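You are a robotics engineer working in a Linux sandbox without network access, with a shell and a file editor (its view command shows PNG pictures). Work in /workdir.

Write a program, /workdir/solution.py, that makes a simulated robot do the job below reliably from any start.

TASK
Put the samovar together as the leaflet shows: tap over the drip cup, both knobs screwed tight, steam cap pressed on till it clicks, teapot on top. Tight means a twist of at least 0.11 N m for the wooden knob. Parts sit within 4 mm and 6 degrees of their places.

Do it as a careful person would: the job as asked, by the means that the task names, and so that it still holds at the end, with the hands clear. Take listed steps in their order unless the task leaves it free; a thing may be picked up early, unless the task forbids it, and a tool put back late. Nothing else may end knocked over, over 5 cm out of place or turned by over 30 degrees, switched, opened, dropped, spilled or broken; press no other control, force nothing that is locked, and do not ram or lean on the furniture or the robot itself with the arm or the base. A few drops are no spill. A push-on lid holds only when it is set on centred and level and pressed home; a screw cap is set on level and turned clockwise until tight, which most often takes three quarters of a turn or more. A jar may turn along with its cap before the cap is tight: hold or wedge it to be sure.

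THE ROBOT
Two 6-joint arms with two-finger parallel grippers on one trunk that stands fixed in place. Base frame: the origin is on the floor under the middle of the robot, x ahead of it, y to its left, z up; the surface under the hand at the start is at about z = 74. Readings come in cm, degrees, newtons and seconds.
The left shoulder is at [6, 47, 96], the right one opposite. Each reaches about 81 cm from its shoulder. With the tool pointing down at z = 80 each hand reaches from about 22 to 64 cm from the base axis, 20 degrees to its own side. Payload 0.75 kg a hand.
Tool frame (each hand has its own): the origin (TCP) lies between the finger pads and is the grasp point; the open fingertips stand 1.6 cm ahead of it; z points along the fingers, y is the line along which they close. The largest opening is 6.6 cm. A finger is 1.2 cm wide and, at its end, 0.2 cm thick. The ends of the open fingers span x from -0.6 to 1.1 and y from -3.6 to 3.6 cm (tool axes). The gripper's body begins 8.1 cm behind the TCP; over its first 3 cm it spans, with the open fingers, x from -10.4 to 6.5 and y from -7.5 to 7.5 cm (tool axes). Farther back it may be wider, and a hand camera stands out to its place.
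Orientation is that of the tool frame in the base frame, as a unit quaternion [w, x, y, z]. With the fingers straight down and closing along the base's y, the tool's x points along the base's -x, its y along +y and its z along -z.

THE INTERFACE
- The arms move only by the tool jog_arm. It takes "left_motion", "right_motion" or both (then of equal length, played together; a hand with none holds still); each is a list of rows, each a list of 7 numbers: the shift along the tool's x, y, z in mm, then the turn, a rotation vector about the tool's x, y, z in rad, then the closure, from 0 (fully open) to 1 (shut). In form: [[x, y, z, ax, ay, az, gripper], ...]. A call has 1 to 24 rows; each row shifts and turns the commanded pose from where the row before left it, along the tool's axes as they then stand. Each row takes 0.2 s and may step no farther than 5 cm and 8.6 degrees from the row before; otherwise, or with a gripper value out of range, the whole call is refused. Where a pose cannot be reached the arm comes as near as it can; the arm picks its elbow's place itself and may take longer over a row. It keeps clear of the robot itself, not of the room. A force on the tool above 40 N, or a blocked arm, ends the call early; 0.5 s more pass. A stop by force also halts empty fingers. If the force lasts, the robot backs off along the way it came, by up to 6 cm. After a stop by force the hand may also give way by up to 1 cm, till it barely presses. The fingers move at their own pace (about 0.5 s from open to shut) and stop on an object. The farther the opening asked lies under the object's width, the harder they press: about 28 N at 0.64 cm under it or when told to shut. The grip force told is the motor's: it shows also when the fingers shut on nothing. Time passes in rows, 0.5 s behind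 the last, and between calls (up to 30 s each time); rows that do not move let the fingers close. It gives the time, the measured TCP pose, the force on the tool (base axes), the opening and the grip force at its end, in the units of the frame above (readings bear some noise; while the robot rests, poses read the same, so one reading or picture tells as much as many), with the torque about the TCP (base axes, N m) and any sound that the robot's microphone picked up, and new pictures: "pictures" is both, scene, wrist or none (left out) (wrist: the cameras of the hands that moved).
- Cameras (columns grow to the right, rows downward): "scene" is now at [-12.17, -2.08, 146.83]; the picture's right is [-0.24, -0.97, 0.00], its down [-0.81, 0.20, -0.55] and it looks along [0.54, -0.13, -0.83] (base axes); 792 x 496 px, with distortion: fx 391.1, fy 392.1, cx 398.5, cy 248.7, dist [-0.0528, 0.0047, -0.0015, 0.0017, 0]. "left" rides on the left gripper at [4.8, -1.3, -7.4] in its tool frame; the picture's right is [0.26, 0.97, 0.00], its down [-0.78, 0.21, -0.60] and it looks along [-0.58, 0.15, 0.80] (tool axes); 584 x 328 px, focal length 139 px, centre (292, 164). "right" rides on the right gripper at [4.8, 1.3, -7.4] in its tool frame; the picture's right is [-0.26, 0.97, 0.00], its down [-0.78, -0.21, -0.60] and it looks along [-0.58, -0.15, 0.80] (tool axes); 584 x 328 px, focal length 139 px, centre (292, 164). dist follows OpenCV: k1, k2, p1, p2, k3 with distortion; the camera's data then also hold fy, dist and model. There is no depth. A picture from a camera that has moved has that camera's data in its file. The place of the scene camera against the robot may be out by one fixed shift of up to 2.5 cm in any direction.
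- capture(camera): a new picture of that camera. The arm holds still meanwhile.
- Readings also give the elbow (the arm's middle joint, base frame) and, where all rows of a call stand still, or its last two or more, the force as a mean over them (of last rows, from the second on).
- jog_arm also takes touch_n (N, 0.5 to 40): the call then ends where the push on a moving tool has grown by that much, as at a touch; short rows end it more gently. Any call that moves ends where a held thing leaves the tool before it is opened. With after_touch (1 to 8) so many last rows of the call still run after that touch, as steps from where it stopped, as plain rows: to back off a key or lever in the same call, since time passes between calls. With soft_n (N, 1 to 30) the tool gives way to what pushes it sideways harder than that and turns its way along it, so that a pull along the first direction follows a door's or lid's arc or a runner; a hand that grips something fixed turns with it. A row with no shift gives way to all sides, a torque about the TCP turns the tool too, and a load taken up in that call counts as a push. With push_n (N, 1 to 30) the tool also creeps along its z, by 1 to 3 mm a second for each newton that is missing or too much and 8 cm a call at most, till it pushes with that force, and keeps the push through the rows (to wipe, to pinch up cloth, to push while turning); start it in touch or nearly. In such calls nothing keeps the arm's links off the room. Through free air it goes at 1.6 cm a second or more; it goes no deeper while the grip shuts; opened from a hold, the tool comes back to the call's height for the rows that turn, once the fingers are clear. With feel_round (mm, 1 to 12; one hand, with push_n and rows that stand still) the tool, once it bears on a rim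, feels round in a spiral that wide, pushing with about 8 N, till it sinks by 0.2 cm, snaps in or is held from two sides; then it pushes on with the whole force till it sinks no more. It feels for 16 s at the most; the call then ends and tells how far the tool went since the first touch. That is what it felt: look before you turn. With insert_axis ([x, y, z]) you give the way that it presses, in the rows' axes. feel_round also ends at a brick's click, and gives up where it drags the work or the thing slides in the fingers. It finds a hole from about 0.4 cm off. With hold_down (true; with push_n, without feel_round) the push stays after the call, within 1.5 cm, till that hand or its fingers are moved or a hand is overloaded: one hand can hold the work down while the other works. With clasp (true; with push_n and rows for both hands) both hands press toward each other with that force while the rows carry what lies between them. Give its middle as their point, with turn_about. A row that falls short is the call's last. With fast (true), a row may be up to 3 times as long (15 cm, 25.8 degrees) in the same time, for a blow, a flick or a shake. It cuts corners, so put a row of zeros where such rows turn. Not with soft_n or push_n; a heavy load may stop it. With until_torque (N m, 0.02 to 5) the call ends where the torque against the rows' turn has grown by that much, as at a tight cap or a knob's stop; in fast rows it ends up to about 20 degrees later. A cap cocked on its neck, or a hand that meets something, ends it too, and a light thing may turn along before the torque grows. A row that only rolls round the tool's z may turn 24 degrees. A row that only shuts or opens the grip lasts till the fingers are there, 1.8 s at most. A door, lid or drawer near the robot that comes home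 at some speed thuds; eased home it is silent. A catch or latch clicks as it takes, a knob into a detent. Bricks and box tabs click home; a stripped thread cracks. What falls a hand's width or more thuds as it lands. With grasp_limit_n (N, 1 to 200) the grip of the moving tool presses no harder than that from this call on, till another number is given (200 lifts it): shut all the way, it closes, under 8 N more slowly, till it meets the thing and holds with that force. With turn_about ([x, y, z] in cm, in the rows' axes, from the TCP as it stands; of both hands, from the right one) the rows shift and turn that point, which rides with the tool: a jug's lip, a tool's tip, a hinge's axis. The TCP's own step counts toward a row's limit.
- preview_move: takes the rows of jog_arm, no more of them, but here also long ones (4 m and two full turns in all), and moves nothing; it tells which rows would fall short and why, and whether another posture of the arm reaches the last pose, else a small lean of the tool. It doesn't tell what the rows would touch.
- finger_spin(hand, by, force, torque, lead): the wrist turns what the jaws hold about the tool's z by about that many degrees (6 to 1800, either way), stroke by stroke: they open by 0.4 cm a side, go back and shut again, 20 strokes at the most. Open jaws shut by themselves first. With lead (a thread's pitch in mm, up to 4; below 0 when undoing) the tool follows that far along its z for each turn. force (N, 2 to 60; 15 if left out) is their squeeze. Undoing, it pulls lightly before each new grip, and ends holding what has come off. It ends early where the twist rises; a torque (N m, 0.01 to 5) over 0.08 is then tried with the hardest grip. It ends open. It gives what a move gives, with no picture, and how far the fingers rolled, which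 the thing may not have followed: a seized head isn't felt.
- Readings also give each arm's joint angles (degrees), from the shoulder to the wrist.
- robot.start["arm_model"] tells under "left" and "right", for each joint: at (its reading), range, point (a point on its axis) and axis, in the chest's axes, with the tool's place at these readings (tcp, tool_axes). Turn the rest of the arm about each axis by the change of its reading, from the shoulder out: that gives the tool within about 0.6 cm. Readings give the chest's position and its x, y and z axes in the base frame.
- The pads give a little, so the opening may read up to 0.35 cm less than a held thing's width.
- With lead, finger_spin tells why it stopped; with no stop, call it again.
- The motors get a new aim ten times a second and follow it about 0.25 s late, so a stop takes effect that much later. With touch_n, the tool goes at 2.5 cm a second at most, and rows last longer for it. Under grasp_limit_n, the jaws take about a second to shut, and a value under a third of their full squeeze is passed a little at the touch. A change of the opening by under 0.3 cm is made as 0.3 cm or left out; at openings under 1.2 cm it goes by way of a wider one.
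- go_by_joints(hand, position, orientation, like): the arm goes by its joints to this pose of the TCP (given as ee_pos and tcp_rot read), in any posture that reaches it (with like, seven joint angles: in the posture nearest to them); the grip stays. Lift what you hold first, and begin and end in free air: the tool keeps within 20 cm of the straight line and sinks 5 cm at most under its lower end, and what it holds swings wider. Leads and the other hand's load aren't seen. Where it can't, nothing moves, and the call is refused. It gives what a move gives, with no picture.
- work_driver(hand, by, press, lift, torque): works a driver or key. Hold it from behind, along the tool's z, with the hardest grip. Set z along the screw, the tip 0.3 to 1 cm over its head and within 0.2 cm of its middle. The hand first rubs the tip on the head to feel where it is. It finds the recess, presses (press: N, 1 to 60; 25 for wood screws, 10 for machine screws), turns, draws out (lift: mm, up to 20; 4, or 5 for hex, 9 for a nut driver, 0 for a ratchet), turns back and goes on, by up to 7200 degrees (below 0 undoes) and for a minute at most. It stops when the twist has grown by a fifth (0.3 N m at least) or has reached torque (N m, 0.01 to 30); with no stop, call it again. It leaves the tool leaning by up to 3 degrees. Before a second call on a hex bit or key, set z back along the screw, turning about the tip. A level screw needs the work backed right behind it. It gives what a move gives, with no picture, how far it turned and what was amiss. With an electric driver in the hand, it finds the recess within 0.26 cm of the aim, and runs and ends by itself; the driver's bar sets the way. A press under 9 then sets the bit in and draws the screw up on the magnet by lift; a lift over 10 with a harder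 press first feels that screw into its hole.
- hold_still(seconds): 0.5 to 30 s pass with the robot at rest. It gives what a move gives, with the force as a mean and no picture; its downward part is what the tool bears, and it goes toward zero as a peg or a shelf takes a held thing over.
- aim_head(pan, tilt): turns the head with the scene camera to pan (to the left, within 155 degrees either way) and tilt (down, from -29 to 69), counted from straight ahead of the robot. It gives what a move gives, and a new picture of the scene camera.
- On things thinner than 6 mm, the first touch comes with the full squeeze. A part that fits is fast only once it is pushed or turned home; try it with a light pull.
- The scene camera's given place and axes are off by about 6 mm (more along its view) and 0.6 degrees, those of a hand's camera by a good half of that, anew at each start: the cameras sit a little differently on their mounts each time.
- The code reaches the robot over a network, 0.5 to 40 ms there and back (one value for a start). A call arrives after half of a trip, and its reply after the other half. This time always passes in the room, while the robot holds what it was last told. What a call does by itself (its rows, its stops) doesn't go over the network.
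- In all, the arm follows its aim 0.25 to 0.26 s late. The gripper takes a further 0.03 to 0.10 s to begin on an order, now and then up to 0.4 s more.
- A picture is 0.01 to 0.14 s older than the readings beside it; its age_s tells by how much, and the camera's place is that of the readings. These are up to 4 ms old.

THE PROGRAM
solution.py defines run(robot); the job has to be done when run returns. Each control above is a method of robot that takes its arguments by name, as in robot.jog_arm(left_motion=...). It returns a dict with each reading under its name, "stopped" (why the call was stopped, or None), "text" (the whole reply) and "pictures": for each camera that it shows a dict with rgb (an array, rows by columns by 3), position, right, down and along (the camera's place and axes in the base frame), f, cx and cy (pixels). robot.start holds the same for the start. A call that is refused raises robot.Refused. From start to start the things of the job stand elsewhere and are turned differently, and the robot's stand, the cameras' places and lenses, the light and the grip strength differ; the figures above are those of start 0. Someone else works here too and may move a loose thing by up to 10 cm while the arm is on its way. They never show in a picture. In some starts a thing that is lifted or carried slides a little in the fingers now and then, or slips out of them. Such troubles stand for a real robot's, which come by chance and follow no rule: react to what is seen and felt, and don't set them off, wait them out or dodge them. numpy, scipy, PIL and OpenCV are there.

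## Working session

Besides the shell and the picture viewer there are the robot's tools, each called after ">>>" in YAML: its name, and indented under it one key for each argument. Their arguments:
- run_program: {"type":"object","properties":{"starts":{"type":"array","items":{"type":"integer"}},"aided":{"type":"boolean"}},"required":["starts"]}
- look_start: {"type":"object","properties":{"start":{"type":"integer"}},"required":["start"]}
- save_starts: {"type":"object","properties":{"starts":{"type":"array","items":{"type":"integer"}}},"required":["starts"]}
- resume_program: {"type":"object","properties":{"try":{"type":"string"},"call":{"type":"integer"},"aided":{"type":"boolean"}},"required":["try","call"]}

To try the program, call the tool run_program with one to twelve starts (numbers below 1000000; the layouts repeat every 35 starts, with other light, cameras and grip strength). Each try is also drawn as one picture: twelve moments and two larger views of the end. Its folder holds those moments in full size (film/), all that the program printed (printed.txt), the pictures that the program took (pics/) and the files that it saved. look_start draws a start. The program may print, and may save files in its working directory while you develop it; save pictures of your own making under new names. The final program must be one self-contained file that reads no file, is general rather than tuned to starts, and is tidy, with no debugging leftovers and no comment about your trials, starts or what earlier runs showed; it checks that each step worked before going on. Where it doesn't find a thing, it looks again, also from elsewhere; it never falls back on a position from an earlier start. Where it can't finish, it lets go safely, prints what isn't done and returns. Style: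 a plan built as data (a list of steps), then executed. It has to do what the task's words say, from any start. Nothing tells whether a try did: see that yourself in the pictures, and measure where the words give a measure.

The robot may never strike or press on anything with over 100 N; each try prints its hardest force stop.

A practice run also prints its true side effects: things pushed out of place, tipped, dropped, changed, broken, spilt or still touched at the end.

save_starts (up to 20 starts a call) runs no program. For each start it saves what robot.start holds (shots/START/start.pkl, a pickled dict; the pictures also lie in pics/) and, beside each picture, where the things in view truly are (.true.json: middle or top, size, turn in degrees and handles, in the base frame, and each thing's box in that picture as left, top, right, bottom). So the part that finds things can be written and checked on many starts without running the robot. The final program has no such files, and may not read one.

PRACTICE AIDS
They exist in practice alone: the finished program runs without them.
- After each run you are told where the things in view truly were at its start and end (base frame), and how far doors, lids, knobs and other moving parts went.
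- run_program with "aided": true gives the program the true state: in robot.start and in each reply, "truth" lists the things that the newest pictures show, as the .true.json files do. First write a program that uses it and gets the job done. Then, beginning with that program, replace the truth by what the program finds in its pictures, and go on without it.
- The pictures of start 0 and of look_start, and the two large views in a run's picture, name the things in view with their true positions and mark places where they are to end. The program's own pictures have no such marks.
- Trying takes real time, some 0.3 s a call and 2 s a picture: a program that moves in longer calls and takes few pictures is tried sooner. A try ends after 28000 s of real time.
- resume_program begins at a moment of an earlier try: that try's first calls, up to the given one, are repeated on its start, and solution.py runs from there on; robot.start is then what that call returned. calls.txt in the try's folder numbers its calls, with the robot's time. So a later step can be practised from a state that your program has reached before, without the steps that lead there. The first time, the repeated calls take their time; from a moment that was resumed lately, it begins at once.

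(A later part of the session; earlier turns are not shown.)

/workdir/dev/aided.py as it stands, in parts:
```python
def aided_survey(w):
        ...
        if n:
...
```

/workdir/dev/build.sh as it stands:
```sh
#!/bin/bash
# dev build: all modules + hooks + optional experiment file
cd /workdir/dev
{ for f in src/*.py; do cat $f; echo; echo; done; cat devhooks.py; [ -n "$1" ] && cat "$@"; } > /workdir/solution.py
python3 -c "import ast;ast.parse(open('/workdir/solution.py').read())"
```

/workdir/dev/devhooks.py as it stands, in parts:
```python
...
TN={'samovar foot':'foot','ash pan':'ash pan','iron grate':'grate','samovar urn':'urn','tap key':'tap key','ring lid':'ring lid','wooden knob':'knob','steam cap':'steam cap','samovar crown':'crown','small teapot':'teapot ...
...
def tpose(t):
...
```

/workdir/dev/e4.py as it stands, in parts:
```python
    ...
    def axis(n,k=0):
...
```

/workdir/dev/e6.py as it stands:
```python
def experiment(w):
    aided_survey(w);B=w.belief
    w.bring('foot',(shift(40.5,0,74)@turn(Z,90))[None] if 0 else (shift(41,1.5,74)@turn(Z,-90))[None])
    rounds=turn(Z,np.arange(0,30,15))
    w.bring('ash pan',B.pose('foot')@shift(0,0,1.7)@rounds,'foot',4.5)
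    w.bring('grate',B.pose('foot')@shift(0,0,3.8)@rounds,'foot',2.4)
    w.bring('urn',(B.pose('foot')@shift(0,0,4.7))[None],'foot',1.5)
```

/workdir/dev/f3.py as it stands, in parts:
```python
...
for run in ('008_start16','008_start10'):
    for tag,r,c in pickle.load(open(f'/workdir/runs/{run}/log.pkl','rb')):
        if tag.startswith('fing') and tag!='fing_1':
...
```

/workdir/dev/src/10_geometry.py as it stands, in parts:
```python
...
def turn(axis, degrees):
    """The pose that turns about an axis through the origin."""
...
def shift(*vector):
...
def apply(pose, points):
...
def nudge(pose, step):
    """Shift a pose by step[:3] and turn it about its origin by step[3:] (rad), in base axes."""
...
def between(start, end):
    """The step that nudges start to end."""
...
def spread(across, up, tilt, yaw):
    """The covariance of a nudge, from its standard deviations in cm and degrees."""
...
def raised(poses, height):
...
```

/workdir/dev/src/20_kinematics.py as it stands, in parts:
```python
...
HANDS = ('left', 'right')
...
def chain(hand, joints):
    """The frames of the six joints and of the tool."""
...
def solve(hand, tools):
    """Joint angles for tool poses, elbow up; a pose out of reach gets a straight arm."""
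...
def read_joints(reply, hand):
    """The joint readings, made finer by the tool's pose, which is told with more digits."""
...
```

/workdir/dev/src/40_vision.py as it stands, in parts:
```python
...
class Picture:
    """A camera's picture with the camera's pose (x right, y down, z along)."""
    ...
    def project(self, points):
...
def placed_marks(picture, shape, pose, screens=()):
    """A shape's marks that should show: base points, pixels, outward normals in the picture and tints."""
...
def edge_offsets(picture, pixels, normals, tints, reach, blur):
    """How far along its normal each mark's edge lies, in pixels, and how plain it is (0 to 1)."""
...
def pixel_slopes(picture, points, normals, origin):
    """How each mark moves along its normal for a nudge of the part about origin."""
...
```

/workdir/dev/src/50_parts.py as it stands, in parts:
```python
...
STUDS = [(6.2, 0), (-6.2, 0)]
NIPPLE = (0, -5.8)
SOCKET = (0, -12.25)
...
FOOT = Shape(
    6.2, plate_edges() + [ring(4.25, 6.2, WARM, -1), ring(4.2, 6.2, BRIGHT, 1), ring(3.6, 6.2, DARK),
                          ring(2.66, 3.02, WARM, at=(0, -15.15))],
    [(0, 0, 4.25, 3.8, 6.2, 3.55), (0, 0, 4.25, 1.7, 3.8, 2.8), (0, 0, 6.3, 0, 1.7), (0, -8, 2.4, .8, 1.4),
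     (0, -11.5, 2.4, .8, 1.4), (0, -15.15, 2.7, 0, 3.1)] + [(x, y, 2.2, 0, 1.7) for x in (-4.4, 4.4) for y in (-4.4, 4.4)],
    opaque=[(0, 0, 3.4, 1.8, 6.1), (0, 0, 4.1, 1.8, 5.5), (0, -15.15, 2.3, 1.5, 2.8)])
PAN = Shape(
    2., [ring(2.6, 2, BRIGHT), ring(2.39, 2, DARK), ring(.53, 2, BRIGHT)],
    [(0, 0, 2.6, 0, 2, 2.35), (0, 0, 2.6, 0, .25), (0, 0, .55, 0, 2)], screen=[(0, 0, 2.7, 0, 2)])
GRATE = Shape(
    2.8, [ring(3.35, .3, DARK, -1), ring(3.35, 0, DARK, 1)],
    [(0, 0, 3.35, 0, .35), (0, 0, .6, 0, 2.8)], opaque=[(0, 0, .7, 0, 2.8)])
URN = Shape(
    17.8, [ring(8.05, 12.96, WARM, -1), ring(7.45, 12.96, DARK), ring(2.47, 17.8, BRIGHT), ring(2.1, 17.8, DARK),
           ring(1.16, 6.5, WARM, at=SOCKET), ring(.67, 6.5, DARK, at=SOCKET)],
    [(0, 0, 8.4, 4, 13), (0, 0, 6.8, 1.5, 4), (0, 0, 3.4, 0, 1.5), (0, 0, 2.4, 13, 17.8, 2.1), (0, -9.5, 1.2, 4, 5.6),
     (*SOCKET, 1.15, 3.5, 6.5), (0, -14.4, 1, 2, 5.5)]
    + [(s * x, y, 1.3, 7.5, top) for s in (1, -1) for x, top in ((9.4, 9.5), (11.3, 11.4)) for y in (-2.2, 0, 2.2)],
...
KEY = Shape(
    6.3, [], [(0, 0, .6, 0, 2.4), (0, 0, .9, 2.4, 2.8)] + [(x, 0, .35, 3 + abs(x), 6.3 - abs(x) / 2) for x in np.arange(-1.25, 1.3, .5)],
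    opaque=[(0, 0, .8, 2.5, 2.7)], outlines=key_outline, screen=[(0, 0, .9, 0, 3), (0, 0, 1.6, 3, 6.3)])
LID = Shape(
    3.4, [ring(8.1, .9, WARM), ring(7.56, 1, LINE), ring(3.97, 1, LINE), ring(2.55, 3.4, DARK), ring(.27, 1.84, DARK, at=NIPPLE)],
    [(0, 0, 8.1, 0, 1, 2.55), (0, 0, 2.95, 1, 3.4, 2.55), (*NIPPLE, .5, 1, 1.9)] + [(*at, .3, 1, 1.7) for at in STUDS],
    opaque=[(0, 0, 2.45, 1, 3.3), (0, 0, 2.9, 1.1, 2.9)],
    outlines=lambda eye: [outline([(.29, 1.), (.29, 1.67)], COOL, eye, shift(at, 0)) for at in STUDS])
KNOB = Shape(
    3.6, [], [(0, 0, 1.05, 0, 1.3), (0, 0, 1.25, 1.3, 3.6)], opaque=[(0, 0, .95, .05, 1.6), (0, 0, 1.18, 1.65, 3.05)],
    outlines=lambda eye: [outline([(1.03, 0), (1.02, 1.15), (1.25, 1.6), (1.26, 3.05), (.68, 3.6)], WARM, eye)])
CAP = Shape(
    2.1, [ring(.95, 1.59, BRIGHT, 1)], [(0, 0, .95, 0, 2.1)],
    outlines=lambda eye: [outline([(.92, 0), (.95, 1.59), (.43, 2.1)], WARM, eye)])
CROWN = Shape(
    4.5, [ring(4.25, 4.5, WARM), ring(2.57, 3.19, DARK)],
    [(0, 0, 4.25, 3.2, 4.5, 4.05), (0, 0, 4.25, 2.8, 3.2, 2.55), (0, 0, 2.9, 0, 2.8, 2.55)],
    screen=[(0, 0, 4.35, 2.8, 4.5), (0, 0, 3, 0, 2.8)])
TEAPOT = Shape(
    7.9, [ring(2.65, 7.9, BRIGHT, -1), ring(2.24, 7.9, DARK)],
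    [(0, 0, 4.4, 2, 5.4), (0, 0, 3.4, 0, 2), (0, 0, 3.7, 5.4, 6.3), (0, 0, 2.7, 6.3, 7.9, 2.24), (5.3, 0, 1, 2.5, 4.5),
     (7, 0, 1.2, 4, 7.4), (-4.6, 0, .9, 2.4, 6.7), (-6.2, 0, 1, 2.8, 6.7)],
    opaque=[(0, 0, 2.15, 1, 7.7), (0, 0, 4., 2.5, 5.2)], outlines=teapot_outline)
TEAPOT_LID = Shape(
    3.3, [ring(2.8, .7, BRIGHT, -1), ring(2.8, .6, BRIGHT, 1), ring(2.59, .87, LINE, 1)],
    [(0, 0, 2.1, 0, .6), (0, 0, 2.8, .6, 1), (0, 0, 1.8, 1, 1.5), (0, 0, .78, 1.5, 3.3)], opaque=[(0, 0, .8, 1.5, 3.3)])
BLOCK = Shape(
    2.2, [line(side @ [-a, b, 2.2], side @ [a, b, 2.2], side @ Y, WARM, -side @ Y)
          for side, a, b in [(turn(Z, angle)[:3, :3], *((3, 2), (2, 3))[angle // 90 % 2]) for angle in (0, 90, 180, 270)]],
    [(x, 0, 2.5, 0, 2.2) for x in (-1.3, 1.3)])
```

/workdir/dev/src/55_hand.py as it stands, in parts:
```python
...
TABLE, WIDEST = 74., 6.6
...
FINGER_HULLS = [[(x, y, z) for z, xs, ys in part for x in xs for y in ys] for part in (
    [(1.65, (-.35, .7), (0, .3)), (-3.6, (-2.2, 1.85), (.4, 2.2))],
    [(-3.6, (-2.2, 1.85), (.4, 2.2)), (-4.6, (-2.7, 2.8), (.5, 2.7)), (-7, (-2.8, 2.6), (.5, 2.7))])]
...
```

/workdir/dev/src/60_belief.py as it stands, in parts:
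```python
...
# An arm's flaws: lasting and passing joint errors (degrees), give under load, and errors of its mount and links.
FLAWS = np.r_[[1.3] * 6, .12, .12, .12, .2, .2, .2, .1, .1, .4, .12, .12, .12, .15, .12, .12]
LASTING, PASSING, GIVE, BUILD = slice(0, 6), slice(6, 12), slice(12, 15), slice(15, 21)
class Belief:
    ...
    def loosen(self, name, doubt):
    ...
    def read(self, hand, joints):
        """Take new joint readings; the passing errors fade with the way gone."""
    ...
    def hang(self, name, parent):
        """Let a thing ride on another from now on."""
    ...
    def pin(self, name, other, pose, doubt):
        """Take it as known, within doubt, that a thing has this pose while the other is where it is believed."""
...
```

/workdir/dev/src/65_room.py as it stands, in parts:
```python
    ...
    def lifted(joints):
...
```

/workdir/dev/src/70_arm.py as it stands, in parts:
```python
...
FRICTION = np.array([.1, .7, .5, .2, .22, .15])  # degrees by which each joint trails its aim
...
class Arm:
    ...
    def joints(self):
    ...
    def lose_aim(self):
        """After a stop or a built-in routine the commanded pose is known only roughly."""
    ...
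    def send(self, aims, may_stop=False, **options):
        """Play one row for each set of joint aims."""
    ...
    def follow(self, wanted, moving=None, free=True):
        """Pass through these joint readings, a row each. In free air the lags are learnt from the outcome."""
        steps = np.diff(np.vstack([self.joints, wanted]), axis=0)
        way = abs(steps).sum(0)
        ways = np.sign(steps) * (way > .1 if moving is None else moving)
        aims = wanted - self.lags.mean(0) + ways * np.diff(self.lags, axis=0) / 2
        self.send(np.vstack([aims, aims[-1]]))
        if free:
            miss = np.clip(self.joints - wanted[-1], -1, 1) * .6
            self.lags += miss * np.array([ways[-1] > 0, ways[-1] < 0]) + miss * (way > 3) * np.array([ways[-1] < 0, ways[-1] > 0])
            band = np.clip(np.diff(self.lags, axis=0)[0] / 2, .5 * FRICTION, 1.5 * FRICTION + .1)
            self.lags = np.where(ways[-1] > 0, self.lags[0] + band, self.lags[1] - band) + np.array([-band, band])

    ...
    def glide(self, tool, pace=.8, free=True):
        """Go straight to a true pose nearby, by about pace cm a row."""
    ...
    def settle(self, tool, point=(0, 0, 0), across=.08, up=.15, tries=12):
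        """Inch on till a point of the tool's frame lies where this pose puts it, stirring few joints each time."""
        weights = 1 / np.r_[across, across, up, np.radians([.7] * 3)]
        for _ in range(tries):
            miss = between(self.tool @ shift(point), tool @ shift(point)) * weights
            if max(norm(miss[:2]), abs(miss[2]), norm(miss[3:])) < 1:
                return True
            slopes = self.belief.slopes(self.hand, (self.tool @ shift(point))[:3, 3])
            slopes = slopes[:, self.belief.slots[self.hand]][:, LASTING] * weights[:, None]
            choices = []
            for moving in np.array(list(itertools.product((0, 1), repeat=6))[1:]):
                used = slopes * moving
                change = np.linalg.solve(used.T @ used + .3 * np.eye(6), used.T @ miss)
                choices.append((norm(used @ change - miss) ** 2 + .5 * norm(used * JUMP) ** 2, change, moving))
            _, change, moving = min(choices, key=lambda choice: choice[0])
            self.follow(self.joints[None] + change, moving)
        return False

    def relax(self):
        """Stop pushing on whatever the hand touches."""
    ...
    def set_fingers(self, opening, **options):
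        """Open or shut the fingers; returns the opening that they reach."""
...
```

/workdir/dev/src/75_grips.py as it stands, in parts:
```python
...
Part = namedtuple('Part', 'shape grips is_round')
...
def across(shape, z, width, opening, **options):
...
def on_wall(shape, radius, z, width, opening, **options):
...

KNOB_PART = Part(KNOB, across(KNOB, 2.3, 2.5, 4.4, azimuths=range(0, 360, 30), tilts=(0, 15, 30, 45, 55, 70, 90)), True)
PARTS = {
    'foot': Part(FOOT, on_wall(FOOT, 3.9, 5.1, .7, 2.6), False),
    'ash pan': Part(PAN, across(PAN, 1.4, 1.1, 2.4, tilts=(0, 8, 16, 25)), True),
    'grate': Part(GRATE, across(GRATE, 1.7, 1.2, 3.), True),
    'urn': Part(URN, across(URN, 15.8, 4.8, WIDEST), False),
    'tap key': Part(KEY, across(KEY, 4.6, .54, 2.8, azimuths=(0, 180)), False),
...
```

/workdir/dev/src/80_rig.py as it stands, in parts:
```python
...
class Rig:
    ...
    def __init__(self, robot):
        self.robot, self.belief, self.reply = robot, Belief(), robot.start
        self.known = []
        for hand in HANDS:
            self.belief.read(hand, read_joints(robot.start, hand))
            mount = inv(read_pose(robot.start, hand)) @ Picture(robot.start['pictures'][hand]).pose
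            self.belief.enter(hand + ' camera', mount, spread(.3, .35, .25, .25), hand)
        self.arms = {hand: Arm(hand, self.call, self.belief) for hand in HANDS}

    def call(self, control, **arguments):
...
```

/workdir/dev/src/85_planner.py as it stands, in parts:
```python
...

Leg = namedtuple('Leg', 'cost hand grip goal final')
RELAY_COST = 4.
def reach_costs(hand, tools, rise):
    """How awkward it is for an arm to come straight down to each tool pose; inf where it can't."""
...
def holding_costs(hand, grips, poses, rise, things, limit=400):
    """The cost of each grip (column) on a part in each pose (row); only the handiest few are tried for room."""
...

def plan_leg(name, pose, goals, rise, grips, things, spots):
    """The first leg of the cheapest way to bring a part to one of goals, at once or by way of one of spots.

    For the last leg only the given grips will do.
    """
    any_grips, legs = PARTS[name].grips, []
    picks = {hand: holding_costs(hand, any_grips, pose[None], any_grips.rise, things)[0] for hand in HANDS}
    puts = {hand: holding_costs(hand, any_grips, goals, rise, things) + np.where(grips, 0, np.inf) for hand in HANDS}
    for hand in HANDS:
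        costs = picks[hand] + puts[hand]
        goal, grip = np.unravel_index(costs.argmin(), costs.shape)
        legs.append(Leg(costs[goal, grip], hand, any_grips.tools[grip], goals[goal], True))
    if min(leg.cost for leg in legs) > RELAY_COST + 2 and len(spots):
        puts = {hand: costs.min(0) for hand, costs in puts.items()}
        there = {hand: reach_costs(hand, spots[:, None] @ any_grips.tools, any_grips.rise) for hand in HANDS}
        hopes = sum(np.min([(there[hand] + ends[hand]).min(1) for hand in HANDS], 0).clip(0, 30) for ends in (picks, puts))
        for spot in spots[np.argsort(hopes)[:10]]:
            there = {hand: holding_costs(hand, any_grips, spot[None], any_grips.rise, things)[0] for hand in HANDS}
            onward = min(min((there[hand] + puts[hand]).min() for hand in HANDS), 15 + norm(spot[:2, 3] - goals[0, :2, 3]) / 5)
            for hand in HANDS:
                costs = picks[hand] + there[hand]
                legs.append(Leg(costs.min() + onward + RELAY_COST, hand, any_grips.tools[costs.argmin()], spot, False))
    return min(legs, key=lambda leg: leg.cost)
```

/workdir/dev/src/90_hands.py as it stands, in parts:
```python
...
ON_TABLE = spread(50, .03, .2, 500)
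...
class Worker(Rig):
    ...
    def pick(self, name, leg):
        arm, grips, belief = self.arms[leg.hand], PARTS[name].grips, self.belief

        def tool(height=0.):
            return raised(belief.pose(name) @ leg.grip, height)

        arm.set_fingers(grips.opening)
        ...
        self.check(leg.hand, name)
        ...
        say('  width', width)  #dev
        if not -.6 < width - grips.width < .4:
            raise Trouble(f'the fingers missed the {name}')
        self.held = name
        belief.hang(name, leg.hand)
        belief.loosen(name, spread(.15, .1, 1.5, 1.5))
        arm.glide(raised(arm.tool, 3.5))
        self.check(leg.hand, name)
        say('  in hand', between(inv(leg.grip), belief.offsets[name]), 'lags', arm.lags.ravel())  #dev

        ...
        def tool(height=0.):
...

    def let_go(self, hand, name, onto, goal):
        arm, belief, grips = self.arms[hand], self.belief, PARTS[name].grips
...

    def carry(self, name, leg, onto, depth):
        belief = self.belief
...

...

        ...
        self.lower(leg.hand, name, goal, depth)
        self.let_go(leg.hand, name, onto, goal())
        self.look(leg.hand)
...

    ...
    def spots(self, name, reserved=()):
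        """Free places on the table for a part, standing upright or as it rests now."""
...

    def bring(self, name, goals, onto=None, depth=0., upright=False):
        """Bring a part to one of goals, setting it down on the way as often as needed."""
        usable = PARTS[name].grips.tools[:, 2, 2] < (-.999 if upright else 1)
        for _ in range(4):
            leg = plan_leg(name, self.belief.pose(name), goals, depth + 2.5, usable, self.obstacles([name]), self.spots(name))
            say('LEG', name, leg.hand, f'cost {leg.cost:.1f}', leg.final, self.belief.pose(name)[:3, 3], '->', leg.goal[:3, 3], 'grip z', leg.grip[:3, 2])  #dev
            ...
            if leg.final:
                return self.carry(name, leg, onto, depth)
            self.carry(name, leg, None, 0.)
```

```bash
cd /workdir; cut -c1-190 runs/011_start7/say.txt | head -70
```

```text
[0]     spot left        ok  d9 sh0.96 n136/136 sur1.1 [ 0.13  0.36 -0.46] [ 0.1 -0.1 -0.1] 
[1]     spot right       ok  d9 sh0.95 n136/136 sur1.7 [-0.25  0.56  0.26] [ 0.  -0.2 -0.1] 
[3] LEG foot left cost 0.6 True [47.04  3.22 74.  ] -> [41.   1.5 74. ] grip z [ 0.17 -0.04 -0.98]
[7]     spot foot        ok  d20 sh0.66 n229/235 sur0.5 [ 0.22 -0.38 -0.1 ] [-0.2 -0.5 -3.7] true-fit [-0.22  0.38  0.1 ] yaw 4 tilt 0
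[7]     spot ring lid    ok  d35 sh0.67 n159/137 sur1.1 [-1.02 -0.4  -0.  ] [ 0.2 -0.3 -4.2] true-fit [1.02 0.4  0.  ] yaw 4 tilt 0
[7]     spot ash pan     ok  d28 sh0.72 n102/102 sur1.4 [ 0.24 -0.15  0.25] [ 0.3 -0.8 -0.3] true-fit [-0.24  0.15 -0.25] yaw 0 tilt 0
[7]     spot teapot      ok  d56 sh0.68 n41/61 sur1.2 [-0.84  0.38 -0.2 ] [ 0.2 -0.1  2.5] true-fit [ 0.84 -0.38  0.2 ] yaw -2 tilt 0
[9]     spot foot        ok  d17 sh0.64 n203/202 sur0.6 [ 0.02  0.06 -0.02] [-0.2  0.4 -0.1] true-fit [-0.21 -0.16  0.03] yaw 1 tilt 0
[9]     spot ring lid    ok  d33 sh0.71 n131/130 sur0.4 [-0.01 -0.07  0.02] [ 0.3 -0.1 -0.4] true-fit [ 0.02  0.19 -0.03] yaw 2 tilt 0
[9]     spot ash pan     ok  d26 sh0.75 n102/102 sur0.5 [-0.04  0.05  0.09] [-0.  -0.3  0. ] true-fit [-0.15 -0.06 -0.1 ] yaw -0 tilt 0
[9]     spot teapot      BAD d55 sh0.37 n79/78 sur0.2 [-0.02  0.08 -0.04] [ 0.  -0.   0.9] true-fit [ 0.29 -0.25  0.04] yaw -3 tilt 0
[14]   pick foot left miss [ 0.09 -0.   -0.13 -0.    0.    0.  ] [-46.92  50.39  60.98  -8.23  62.46  57.56]
[16]   width 0.53
[18]     spot foot        ok  d16 sh0.61 n161/163 sur1.9 [-0.01 -0.28  0.  ] [-2.7  0.4 -0.3] true-fit [-0.1  -0.    0.18] yaw 1 tilt 2
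[18]     spot ash pan     ok  d25 sh0.75 n102/102 sur0.1 [-0.06 -0.    0.  ] [ 0.  -0.1 -0. ] true-fit [-0.1  -0.03 -0.02] yaw 0 tilt 0
[18]   in hand [-0.27 -0.05  0.33  0.   -0.05  0.01] lags [-0.08  0.48  0.17 -0.09 -0.54 -0.05  0.16  2.78  1.42  0.22  0.09  0.51]
[20]     spot foot        ok  d16 sh0.61 n159/160 sur2.3 [ 0.02 -0.12 -0.01] [-2.6  0.   0.8] true-fit [-0.23 -0.16  0.05] yaw 1 tilt 0
[20]     spot ash pan     ok  d28 sh0.71 n102/102 sur0.9 [-0.14 -0.17 -0.02] [-0.2 -0.1 -0.3] true-fit [0.   0.12 0.  ] yaw 0 tilt 0
[22]     spot foot        ok  d16 sh0.60 n159/159 sur1.8 [-0.08 -0.04 -0.1 ] [-0.3  0.6 -0.2] true-fit [-0.22 -0.18  0.13] yaw 1 tilt 1
[22]     spot ash pan     ok  d29 sh0.89 n30/30 sur0.2 [0.04 0.07 0.01] [-0.1  0.   0.1] true-fit [-0.1  -0.14 -0.03] yaw -0 tilt 0
[34]   settled False [ 0.16 -0.06  0.   -0.   -0.    0.01]
[35]    down -0.10 [-0.02 -0.06  0.04 -0.21 -0.05  0.76] [0.2, -1.1, -10.9]
[36]    down -0.60 [ 0.02 -0.12  0.06 -0.35 -0.15  0.77] [1.1, -1.2, -11.9]
[37]    down -1.10 [ 0.06 -0.14  0.06 -0.57 -0.26  0.77] [0.3, -0.6, -2.3]
[41]     spot foot        BAD d25 sh0.67 n286/283 sur18.6 [-0.95  0.68 -0.85] [ 0.3  0.6 -1. ] true-fit [-0.23 -0.47  0.79] yaw 1 tilt 0
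[41]     spot ring lid    ok  d37 sh0.83 n123/113 sur4.4 [-0.21  0.61 -0.67] [0.6 0.6 0.7] true-fit [ 0.24 -0.57  0.67] yaw 1 tilt 0
[41]     spot teapot      ok  d55 sh0.63 n85/85 sur1.5 [ 0.14  0.54 -0.21] [-0.  -0.1  0.4] true-fit [ 0.08 -0.87  0.21] yaw -3 tilt 0
[41]     spot ash pan     ok  d34 sh0.73 n102/102 sur1.1 [ 0.06 -0.2  -0.01] [-0.1 -0.2 -0.2] true-fit [-0.06  0.28  0.01] yaw 0 tilt 0
[41]   placed foot [ 0.75 -0.94  0.07 -0.02 -0.06  1.63]
[41] LEG ash pan left cost inf True [61.96  2.74 74.  ] -> [41.75  0.56 75.77] grip z [ 0.28  0.   -0.96]
[41] Traceback (most recent call last):
  File "solution.py", line 1191, in run
    try: experiment(w)
         ~~~~~~~~~~^^^
  File "solution.py", line 1199, in experiment
    w.bring('ash pan',B.pose('foot')@shift(0,0,1.7)@rounds,'foot',4.5)
    ~~~~~~~^^^^^^^^^^^^^^^^^^^^^^^^^^^^^^^^^^^^^^^^^^^^^^^^^^^^^^^^^^^
  File "solution.py", line 1126, in bring
    raise Trouble(f'no way to take hold of the {name}')
<run_path>.Trouble: no way to take hold of the ash pan
```

```bash
cd /workdir/dev && cat > lib.py <<'E'
import glob,sys
for f in sorted(glob.glob('/workdir/dev/src/*.py'))+['/workdir/dev/devhooks.py']: exec(compile(open(f).read(),f,'exec'))
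from mont import montage
def say(*a): pass
SH={n:(KNOB if n=='knob' else PARTS[n].shape) for n in TN.values()}
def load(run):
    d=glob.glob(f'/workdir/runs/{run}*')[0];return pickle.load(open(d+'/log.pkl','rb'))
def mask(p,tool,w):
    for hull, side in itertools.product(FINGER_HULLS, (1, -1)):
        c=apply(tool,(np.array(hull)+Y*w/2)*[1,side,1]);cv2.fillConvexPoly(p.free,cv2.convexHull(np.clip(p.project(c),-3e3,3e3).astype(np.int32)),0)
    p.free=cv2.erode(p.free,np.ones((5,5)));p.free[285:]=0
def truecam(r,h,P0,mount,skip=()):
    p=Picture(r['pictures'][h],P0.copy());mask(p,P0@inv(mount),r[h+'_width'])
    A=[(SH[TN[t['name']]],tpose(t),t) for t in r['truth'] if t['name'] in TN]
    T=[(s,g) for s,g,t in A if t['tilt'] in (0,92) and norm(g[:3,3]-P0[:3,3])<60 and TN[t['name']] not in skip]
    def marks():
        L=[placed_marks(p,s,g,[(a,b) for a,b,_ in A if b is not g]) for s,g in T];return [np.concatenate(x) for x in zip(*L)]
    if not T or len(marks()[0])<60: return None
    for reach,blur in ((9,2.5),(7,2.),(5,1.5),(4,1.5),(3,1.),(2,.7),(1.5,.7),(1.5,.7)):
        P,px,nr,ti=marks();off,pl=edge_offsets(p,px,nr,ti,reach,blur);J=-pixel_slopes(p,P,nr,p.pose[:3,3]);e=off*.4
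        for _ in range(5):
            w=pl/(1+(e/(.3*reach))**2)**2;H=J.T*w@J+np.diag([1,1,1,300,300,300]);d=np.linalg.solve(H,J.T*w@off);e=off-J@d
        p.pose=nudge(p.pose,d)
    return p.pose,(pl*np.exp(-(e/.8)**2)).mean(),len(P),H
def mounts(LOGV,start):
    r=pickle.load(open(f'/workdir/shots/{start%35}/start.pkl','rb'))
    M={}
    for i,name,camera,cp,pose,_,_,_ in LOGV:
        if name in HANDS: M[name]=inv(pose)@cp
    return M
E
cat > a6.py <<'E'
exec(open('lib.py').read())
L,V=load(sys.argv[1]);M=mounts(V,0);done=set()
for i,name,camera,cp,pose,_,_,_ in V:
    if name in HANDS or i in done or camera=='scene': continue
    done.add(i);h=camera.split()[0];r=L[i-1][2];o=truecam(r,h,cp,M[h])
    if o is None: continue
    q=read_joints(r,h);qt=solve(h,o[0]@inv(M[h]));e=between(chain(h,q)[-1],o[0]@inv(M[h]))
    print(i,h[0],q.round(0),'w',r[h+'_width'],'dq',qt-q,'err',e[:3],np.degrees(e[3:]),f'{o[1]:.2f}',o[2])
E
python3 a6.py 011
```

```text
7 l [-47.  46.  58.  -8.  69.  53.] w 2.6 dq [ 0.21 -0.2   0.26 -0.44  0.06 -3.38] err [-0.01  0.11  0.07] [-0.12  0.98  3.64] 0.61 635
9 l [-47.  49.  60.  -8.  65.  57.] w 2.6 dq [ 0.24 -0.06  0.04 -0.58  0.13 -3.25] err [0.01 0.06 0.05] [-0.22  1.02  3.61] 0.57 604
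18 l [-47.  50.  60.  -8.  67.  57.] w 0.53 dq [ 0.54  0.46 -1.4  -0.67  2.02 -2.59] err [0.16 0.24 0.26] [0.43 1.56 3.07] 0.75 102
20 l [-51.  46.  69.  -5.  63.  55.] w 0.56 dq [-0.    0.21 -0.58  0.05  0.85 -4.26] err [-0.02  0.02  0.07] [0.5  0.62 4.17] 0.57 261
41 l [-54.  37.  64.  -3.  69.  54.] w 1.74 dq [ 0.28 -0.12  0.04 -0.55  0.28 -3.36] err [0.02 0.13 0.09] [-0.38  1.16  3.66] 0.68 614
```

```bash
cd /workdir/dev && python3 - <<'E'
p='src/75_grips.py';s=open(p).read()
s=s[:s.index("KNOB_PART =")]+'''KNOB_PART = Part(KNOB, [across(KNOB, 2.3, 2.5, 4.4, azimuths=range(0, 360, 30), tilts=(0, 15, 30, 45, 55, 70, 90))], True)
PARTS = {
    'foot': Part(FOOT, [on_wall(FOOT, 3.9, 5.1, .65, 2.6)], False),
    'ash pan': Part(PAN, [across(PAN, 1.4, 1.1, 2.4, tilts=(0, 8, 16)), across(PAN, 1.3, 5.2, WIDEST)], True),
    'grate': Part(GRATE, [across(GRATE, 1.7, 1.2, 3.)], True),
    'urn': Part(URN, [across(URN, 15.8, 4.8, WIDEST)], False),
    'tap key': Part(KEY, [across(KEY, 4.6, .54, 2.8, azimuths=(0, 180))], False),
    'ring lid': Part(LID, [across(LID, 2.25, 5.9, WIDEST)], False),
    'first knob': KNOB_PART,
    'second knob': KNOB_PART,
    'steam cap': Part(CAP, [across(CAP, 1.2, 1.9, 3.8)], True),
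    'crown': Part(CROWN, [on_wall(CROWN, 4.15, 4.3, .25, 2.)], True),
    'teapot': Part(TEAPOT, [across(TEAPOT, 7.8, 5.3, WIDEST)], False),
    'teapot lid': Part(TEAPOT_LID, [across(TEAPOT_LID, 2.5, 1.56, 3.4)], True),
    'key block': Part(BLOCK, [], False),
}
'''
open(p,'w').write(s)
p='src/85_planner.py';s=open(p).read()
s=s.replace("'cost hand grip goal final'","'cost hand grips grip goal final'")
s=s[:s.index("def plan_leg")]+'''def plan_leg(name, pose, goals, rise, upright, things, spots):
    """The first leg of the cheapest way to bring a part to one of goals, at once or by way of one of spots.

    With upright, the hand must end in line with the part's axis.
    """
    ways = list(itertools.product(HANDS, PARTS[name].grips))
    picks = [holding_costs(hand, grips, pose[None], grips.rise, things)[0] for hand, grips in ways]
    puts = [holding_costs(hand, grips, goals, rise, things) + np.where(upright & (grips.tools[:, 2, 2] > -.999), np.inf, 0)
            for hand, grips in ways]
    legs = []
    for (hand, grips), pick, put in zip(ways, picks, puts):
        goal, grip = np.unravel_index((pick + put).argmin(), put.shape)
        legs.append(Leg(pick[grip] + put[goal, grip], hand, grips, grips.tools[grip], goals[goal], True))
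    if min(leg.cost for leg in legs) > RELAY_COST + 2 and len(spots):
        puts = [put.min(0) for put in puts]
        theres = [reach_costs(hand, spots[:, None] @ grips.tools, grips.rise) for hand, grips in ways]
        first, second = (np.min([(there + end).min(1) for there, end in zip(theres, ends)], 0) for ends in (picks, puts))
        detours = 15 + norm(spots[:, :2, 3] - goals[0, :2, 3], axis=1) / 5
        for k in np.argsort(first + np.minimum(second, detours))[:12]:
            theres = [holding_costs(hand, grips, spots[k, None], grips.rise, things)[0] for hand, grips in ways]
            onward = RELAY_COST + min(detours[k], *((there + put).min() for there, put in zip(theres, puts)))
            legs += [Leg((pick + there).min() + onward, hand, grips, grips.tools[(pick + there).argmin()], spots[k], False)
                     for (hand, grips), pick, there in zip(ways, picks, theres)]
    return min(legs, key=lambda leg: leg.cost)
'''
open(p,'w').write(s)
p='src/90_hands.py';s=open(p).read()
s=s.replace("arm, grips, belief = self.arms[leg.hand], PARTS[name].grips, self.belief","arm, grips, belief = self.arms[leg.hand], leg.grips, self.belief")
a=s.index("    def let_go");b=s.index("    def carry")
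s=s[:a]+'''    def let_go(self, name, leg, onto, goal):
        arm, belief = self.arms[leg.hand], self.belief
        self.held = None
        belief.hang(name, onto)
        belief.loosen(name, spread(.2, .15, 2, 1))
        if onto is None:
            belief.pin(name, None, goal, ON_TABLE)
        arm.lags = self.free_lags
        arm.relax()
        arm.set_fingers(min(leg.grips.width + 1, leg.grips.opening))
        say('  opened', between(belief.pose(name) @ leg.grip, arm.tool) * [1, 1, 1, 57, 57, 57])  #dev
        arm.glide(raised(arm.tool, leg.grips.rise), pace=.5, free=False)

'''+s[b:]
s=s.replace("self.let_go(leg.hand, name, onto, goal())","self.let_go(name, leg, onto, goal())")
s=s.replace("        self.held = name\n","        self.held, self.free_lags = name, arm.lags.copy()\n")
s=s.replace("""        usable = PARTS[name].grips.tools[:, 2, 2] < (-.999 if upright else 1)
""","").replace("depth + 2.5, usable,","depth + 2.5, upright,")
s=s.replace("'lags', arm.lags.ravel())","'z', belief.pose(name)[2, 3], 'F', self.reply[leg.hand + '_mean force'] if leg.hand + '_mean force' in self.reply else '')")
open(p,'w').write(s)
p='src/70_arm.py';s=open(p).read()
s=s.replace("            self.follow(self.joints[None] + change, moving)\n","            before = self.joints  #dev\n            self.follow(self.joints[None] + change, moving)\n            say('      inch', miss / weights * [1, 1, 1, 57, 57, 57], 'want', change, 'got', self.joints - before)  #dev\n")
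open(p,'w').write(s)
p='src/60_belief.py';s=open(p).read()
s=s.replace("np.r_[[1.3] * 6,","np.r_[1, 1, 1, 1.8, 1.8, 2.2,")
open(p,'w').write(s)
E
./build.sh aided.py e6.py
```

```text
(no output)
```

>>> run_program:
  starts: [7]
  aided: true

```text
start 7: the program ran to its end; ended at 40 s after 31 calls; force stops 0; side effects: none; picture: runs/012_start7/film.png
truly, at the start (base frame, cm): samovar foot middle [41.2, 2.4, 77.1], turned -82.0 degrees; ash pan middle [62.0, 2.9, 75.0], turned 79.0 degrees; iron grate middle [36.2, -19.1, 75.4], turned 154.0 degrees; samovar urn middle [50.9, 27.4, 82.9], turned -176.0 degrees; ring lid middle [52.4, -17.2, 75.7], turned -104.0 degrees; samovar crown middle [51.2, -36.5, 76.2], turned -123.0 degrees; small teapot middle [36.3, -41.8, 77.9], turned 112.0 degrees; small teapot lid middle [30.5, -28.4, 75.6], turned 5.0 degrees; tap key middle [42.5, 46.3, 77.1], turned -52.0 degrees; wooden knob middle [28.2, 26.7, 75.2], turned 52.0 degrees; wooden knob middle [33.8, -10.9, 75.2], turned 12.0 degrees; steam cap middle [29.9, 21.0, 75.0], turned 130.0 degrees; key block middle [30.0, 36.0, 75.1], turned -90.0 degrees; leaflet middle [78.1, -29.0, 87.3], turned -99.0 degrees
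truly, at the end (base frame, cm): samovar foot middle [34.9, 1.1, 77.1], turned -90.0 degrees; ash pan middle [62.0, 2.9, 75.0], turned 79.0 degrees; iron grate middle [36.2, -19.1, 75.4], turned 154.0 degrees; samovar urn middle [50.9, 27.4, 82.9], turned -176.0 degrees; ring lid middle [52.4, -17.2, 75.7], turned -104.0 degrees; samovar crown middle [51.2, -36.5, 76.2], turned -123.0 degrees; small teapot middle [36.3, -41.8, 77.9], turned 112.0 degrees; small teapot lid middle [30.5, -28.4, 75.6], turned 5.0 degrees; tap key middle [42.5, 46.3, 77.1], turned -52.0 degrees; wooden knob middle [28.2, 26.7, 75.2], turned 52.0 degrees; wooden knob middle [33.8, -10.9, 75.2], turned 12.0 degrees; steam cap middle [29.9, 21.0, 75.0], turned 130.0 degrees; key block middle [30.0, 36.0, 75.1], turned -90.0 degrees
ERR Trouble('no way to take hold of the ash pan')
```

```bash
cd /workdir; grep -v -E "spot|inch" runs/012_start7/say.txt | cut -c1-170 | head -90; grep inch runs/012_start7/say.txt | cut -c1-170 | head -30
```

```text
[3] LEG foot left cost 0.6 True [47.04  3.22 74.  ] -> [41.   1.5 74. ] grip z [ 0.17 -0.04 -0.98]
[11]   pick foot left miss [-0.02 -0.03 -0.13 -0.   -0.   -0.  ] [-46.85  50.51  60.83  -8.17  62.49  57.26]
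[13]   width 0.53
[15]   in hand [-0.23 -0.09  0.36  0.01 -0.04  0.  ] z 74.34787617199216 F 
[24]   settled True [ 0.   -0.02 -0.47 -0.    0.   -0.  ]
[25]    down -0.10 [-0.2   0.1   0.04 -0.08  0.3  -0.28] [-1.1, 1.2, -3.8]
[26]    down -0.60 [ 0.01 -0.21  0.07 -0.38 -0.08 -0.06] [-6.0, 6.3, -1.3]
[27]    down -1.10 [ 0.06 -0.25  0.08 -0.65 -0.26 -0.05] [-3.0, 4.9, 14.8]
[29]   opened [-0.06 -0.02  0.27  4.09 -1.7   0.04]
[31]   placed foot [-0.05 -0.35 -0.01 -0.03  0.03 -0.55]
[31] LEG ash pan left cost inf True [62.05  2.9  74.01] -> [40.95  1.15 75.69] grip z [ 0.28  0.   -0.96]
[31] Traceback (most recent call last):
  File "solution.py", line 1195, in run
    try: experiment(w)
         ~~~~~~~~~~^^^
  File "solution.py", line 1203, in experiment
    w.bring('ash pan',B.pose('foot')@shift(0,0,1.7)@rounds,'foot',4.5)
    ~~~~~~~^^^^^^^^^^^^^^^^^^^^^^^^^^^^^^^^^^^^^^^^^^^^^^^^^^^^^^^^^^^
  File "solution.py", line 1130, in bring
    raise Trouble(f'no way to take hold of the {name}')
<run_path>.Trouble: no way to take hold of the ash pan

[10]       inch [ 0.11 -0.16  0.38 -0.27 -0.37 -0.13] want [ 0.   -0.24 -0.23  0.    0.    0.11] got [-0.04  0.02 -0.45  0.09  0.13  0.3 ]
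[20]       inch [ 0.01 -0.66  0.42 -0.25 -0.7  -0.89] want [-0.37  0.   -0.74  0.    0.    0.48] got [-1.06  0.02 -0.27 -0.08  0.15  0.16]
[21]       inch [ 0.81  0.1   0.3  -0.13 -0.69  0.3 ] want [ 0.52  0.   -0.59  0.5   0.    0.  ] got [ 0.01 -0.02 -0.18 -0.01  0.01  0.69]
[22]       inch [ 0.74  0.24  0.18  0.05 -0.54  0.98] want [ 0.57  0.   -0.39  0.4   0.   -0.47] got [ 0.11  0.02 -0.04  0.41 -0.2  -0.37]
[23]       inch [ 0.46  0.15  0.16 -0.01 -0.13  0.66] want [ 0.45  0.   -0.25  0.    0.   -0.19] got [ 0.33  0.04 -0.53 -0.01  0.01 -0.22]
[24]       inch [ 0.    0.2  -0.09  0.37  0.12  0.11] want [ 0.    0.    0.    0.29  0.34 -0.25] got [-0.04 -0.02  0.04  0.4   0.33 -0.39]
```

```bash
cd /workdir/dev && python3 - <<'E'
p='src/70_arm.py';s=open(p).read()
s=s.replace("np.clip(self.joints - wanted[-1], -1, 1) * .6","np.clip(self.joints - wanted[-1], -2, 2) * .7").replace("1.5 * FRICTION + .1)","2 * FRICTION + .3)")
open(p,'w').write(s)
p='src/90_hands.py';s=open(p).read()
s=s.replace("""        arm.glide(raised(arm.tool, 3.5))
""","""        lifted = raised(arm.tool, 3)
        for _ in range(4):
            if arm.tool[2, 3] < lifted[2, 3] - .7:
                arm.glide(lifted)
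""")
s=s.replace("""        self.let_go(name, leg, onto, goal())
""","""        if finish:
            finish(self, name, leg, goal)
        self.let_go(name, leg, onto, goal())
""").replace("def carry(self, name, leg, onto, depth):","def carry(self, name, leg, onto, depth, finish=None):").replace("upright=False):","upright=False, finish=None):").replace("return self.carry(name, leg, onto, depth)","return self.carry(name, leg, onto, depth, finish)")
open(p,'w').write(s)
E
cat > e6.py <<'E'
def screw(w,name,leg,goal):
    a=w.arms[leg.hand];a.relax()
    for k in range(2):
        r=w.call('finger_spin',hand=leg.hand,by=720,force=15,torque=.16,lead=1.)
        say('SPIN',[l for l in r['text'].split('\n') if not l.startswith(('left_','right_','chest','head'))],between(goal(),w.belief.pose(name))[:3],r[leg.hand+'_width'])
    a.lose_aim()
def press(w,name,leg,goal):
    a=w.arms[leg.hand]
    for k in range(4):
        r=a.send(np.array([a.aim]*6),may_stop=True,push_n=8+6*k)
        say('PRESS',[l for l in r['text'].split('\n') if not l.startswith(('left_','right_','chest','head'))],between(goal(),w.belief.pose(name))[:3],r[leg.hand+'_contact_force'])
    a.lose_aim()
def experiment(w):
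    aided_survey(w);B=w.belief
    w.bring('foot',(shift(40,0,74)@turn(Z,-90))[None])
    rounds=turn(Z,np.arange(0,30,15))
    w.bring('ash pan',B.pose('foot')@shift(0,0,1.7)@rounds,'foot',4.5)
    w.bring('grate',B.pose('foot')@shift(0,0,3.8)@rounds,'foot',2.4)
    w.bring('urn',(B.pose('foot')@shift(0,0,4.7))[None],'foot',1.5)
    w.bring('tap key',B.pose('urn')@shift(*SOCKET,4.1)@turn(Z,[0,180]),'urn',2.4)
    w.bring('ring lid',(B.pose('urn')@shift(0,0,12.96))[None],'urn',4.84)
    w.bring('first knob',B.pose('ring lid')@shift(*STUDS[0],1)@rounds,'ring lid',.67,True,screw)
    w.bring('second knob',B.pose('ring lid')@shift(*STUDS[1],1)@rounds,'ring lid',.67,True,screw)
    w.bring('steam cap',B.pose('ring lid')@shift(*NIPPLE,1)@rounds,'ring lid',.84,False,press)
    w.bring('crown',B.pose('ring lid')@shift(0,0,3.4)@rounds,'urn',1.44)
    w.bring('teapot',(B.pose('crown')[None]*0+shift(B.pose('crown')[:3,3])@turn(Z,-90)@shift(0,0,3.19)),'crown',1.3)
    w.bring('teapot lid',B.pose('teapot')@shift(0,0,7.3)@rounds,'teapot',.6)
E
./build.sh aided.py e6.py
```

```text
(no output)
```

>>> run_program:
  starts: [2]
  aided: true

```text
start 2: the program ran to its end; ended at 25 s after 13 calls; force stops 0; side effects: sam foot is still touched; picture: runs/013_start2/film.png
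truly, at the start (base frame, cm): samovar foot middle [49.6, -2.6, 77.1], turned -88.0 degrees; ash pan middle [32.8, -11.9, 75.0], turned 178.0 degrees; iron grate middle [36.8, -23.7, 75.4], turned -104.0 degrees; samovar urn middle [50.0, 19.9, 82.9], turned -12.0 degrees; ring lid middle [50.8, -21.4, 75.7], turned -88.0 degrees; samovar crown middle [54.7, -38.9, 76.2], turned -33.0 degrees; small teapot middle [33.4, -41.8, 77.9], turned -105.0 degrees; small teapot lid middle [25.4, -24.1, 75.6], turned 157.0 degrees; tap key middle [29.8, 22.7, 77.1], turned 121.0 degrees; wooden knob middle [22.4, -5.9, 75.2], turned -169.0 degrees; wooden knob middle [30.1, 10.4, 75.2], turned 43.0 degrees; steam cap middle [24.3, -13.5, 75.0], turned 35.0 degrees; key block middle [30.0, 31.0, 75.1], turned -90.0 degrees
truly, at the end (base frame, cm): samovar foot middle [49.6, -2.7, 77.1], turned -88.0 degrees; ash pan middle [32.8, -11.9, 75.0], turned 178.0 degrees; iron grate middle [36.8, -23.7, 75.4], turned -104.0 degrees; samovar urn middle [50.0, 19.9, 82.9], turned -12.0 degrees; ring lid middle [50.8, -21.4, 75.7], turned -88.0 degrees; samovar crown middle [54.7, -38.9, 76.2], turned -33.0 degrees; small teapot middle [33.4, -41.8, 77.9], turned -105.0 degrees; small teapot lid middle [25.4, -24.1, 75.6], turned 157.0 degrees; tap key middle [29.8, 22.7, 77.1], turned 121.0 degrees; wooden knob middle [22.4, -5.9, 75.2], turned -169.0 degrees; wooden knob middle [30.1, 10.4, 75.2], turned 43.0 degrees; steam cap middle [24.3, -13.5, 75.0], turned 35.0 degrees; leaflet middle [75.0, -32.7, 87.3], turned -91.0 degrees; key block middle [30.0, 31.0, 75.1], turned -90.0 degrees
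ERR Trouble('the fingers missed the foot')
```

```bash
cd /workdir; grep -v -E "spot|inch" runs/013_start2/say.txt | cut -c1-150 | head -130
```

```text
[3] LEG foot right cost 1.4 True [55.5  -2.39 74.  ] -> [40.  0. 74.] grip z [-0.13  0.48 -0.87]
[11]   pick foot right miss [ 0.05 -0.01 -0.04 -0.   -0.   -0.  ] [  42.97   54.68   57.98  -19.11   41.82 -144.69]
[13]   width 1.29
[13] Traceback (most recent call last):
  File "solution.py", line 1200, in run
    try: experiment(w)
         ~~~~~~~~~~^^^
  File "solution.py", line 1218, in experiment
    w.bring('foot',(shift(40,0,74)@turn(Z,-90))[None])
    ~~~~~~~^^^^^^^^^^^^^^^^^^^^^^^^^^^^^^^^^^^^^^^^^^^
  File "solution.py", line 1137, in bring
    return self.carry(name, leg, onto, depth, finish)
           ~~~~~~~~~~^^^^^^^^^^^^^^^^^^^^^^^^^^^^^^^^
  File "solution.py", line 1104, in carry
    self.pick(name, leg)
    ~~~~~~~~~^^^^^^^^^^^
  File "solution.py", line 1053, in pick
    raise Trouble(f'the fingers missed the {name}')
<run_path>.Trouble: the fingers missed the foot
```

```bash
cd /workdir/dev && sed -i 's/width - grips.width < .4/width - grips.width < 1/; s/arm.set_fingers(min(leg.grips.width + 1, leg.grips.opening))/arm.set_fingers(min(self.reply[leg.hand + "_width"] + 1.1, leg.grips.opening))/' src/90_hands.py && sed -i "s/\"_width\"/'_width'/" src/90_hands.py && ./build.sh aided.py e6.py
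cat > show.sh <<'E'
#!/bin/bash
# show.sh [run glob] [grep -v pattern] : condensed log of the latest (or given) run
d=$(ls -d /workdir/runs/${1:-}* | tail -1); echo $d
grep -v -E "${2:-spot|inch}" $d/say.txt | grep -v -E '^ +(~|\^)' | cut -c1-${3:-150}
E
chmod +x show.sh
```

```text
(no output)
```

>>> run_program:
  starts: [2]
  aided: true

```text
start 2: the program ran to its end; ended at 32 s after 18 calls; force stops 0; side effects: sam foot is still touched; picture: runs/014_start2/film.png
truly, at the start (base frame, cm): samovar foot middle [49.6, -2.6, 77.1], turned -88.0 degrees; ash pan middle [32.8, -11.9, 75.0], turned 178.0 degrees; iron grate middle [36.8, -23.7, 75.4], turned -104.0 degrees; samovar urn middle [50.0, 19.9, 82.9], turned -12.0 degrees; ring lid middle [50.8, -21.4, 75.7], turned -88.0 degrees; samovar crown middle [54.7, -38.9, 76.2], turned -33.0 degrees; small teapot middle [33.4, -41.8, 77.9], turned -105.0 degrees; small teapot lid middle [25.4, -24.1, 75.6], turned 157.0 degrees; tap key middle [29.8, 22.7, 77.1], turned 121.0 degrees; wooden knob middle [22.4, -5.9, 75.2], turned -169.0 degrees; wooden knob middle [30.1, 10.4, 75.2], turned 43.0 degrees; steam cap middle [24.3, -13.5, 75.0], turned 35.0 degrees; key block middle [30.0, 31.0, 75.1], turned -90.0 degrees
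truly, at the end (base frame, cm): samovar foot middle [49.1, -3.3, 77.1], turned -88.0 degrees; ash pan middle [32.8, -11.9, 75.0], turned 178.0 degrees; iron grate middle [36.8, -23.7, 75.4], turned -104.0 degrees; samovar urn middle [50.0, 19.9, 82.9], turned -12.0 degrees; ring lid middle [50.8, -21.4, 75.7], turned -88.0 degrees; samovar crown middle [54.7, -38.9, 76.2], turned -33.0 degrees; small teapot middle [33.4, -41.8, 77.9], turned -105.0 degrees; small teapot lid middle [25.4, -24.1, 75.6], turned 157.0 degrees; tap key middle [29.8, 22.7, 77.1], turned 121.0 degrees; wooden knob middle [22.4, -5.9, 75.2], turned -169.0 degrees; wooden knob middle [30.1, 10.4, 75.2], turned 43.0 degrees; steam cap middle [24.3, -13.5, 75.0], turned 35.0 degrees; leaflet middle [75.0, -32.7, 87.3], turned -91.0 degrees; key block middle [30.0, 31.0, 75.1], turned -90.0 degrees
ERR Trouble('the right arm was stopped: stopped in row 5 (right hand): the arm was blocked; the commanded pose is now the measured one')
```

```bash
/workdir/dev/show.sh | head -130
```

```text
/workdir/runs/014_start2
[3] LEG foot right cost 1.4 True [55.5  -2.39 74.  ] -> [40.  0. 74.] grip z [-0.13  0.48 -0.87]
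[12]   pick foot right miss [ 0.02  0.08 -0.05 -0.   -0.    0.  ] [  42.95   54.63   58.12  -19.53   41.8  -144.09]
[14]   width 1.29
[18] STOPPED jog_arm stopped in row 5 (right hand): the arm was blocked; the commanded pose is now the measured one
[18] Traceback (most recent call last):
  File "solution.py", line 1200, in run
    try: experiment(w)
  File "solution.py", line 1218, in experiment
    w.bring('foot',(shift(40,0,74)@turn(Z,-90))[None])
  File "solution.py", line 1137, in bring
    return self.carry(name, leg, onto, depth, finish)
  File "solution.py", line 1104, in carry
    self.pick(name, leg)
  File "solution.py", line 1060, in pick
    arm.glide(lifted)
  File "solution.py", line 773, in glide
    self.follow(wanted, free=free)
  File "solution.py", line 747, in follow
    self.send(np.vstack([aims, aims[-1]]))
  File "solution.py", line 738, in send
    raise Trouble(f"the {self.hand} arm was stopped: {reply['stopped']}")
<run_path>.Trouble: the right arm was stopped: stopped in row 5 (right hand): the arm was blocked; the commanded pose is now the measured one
```

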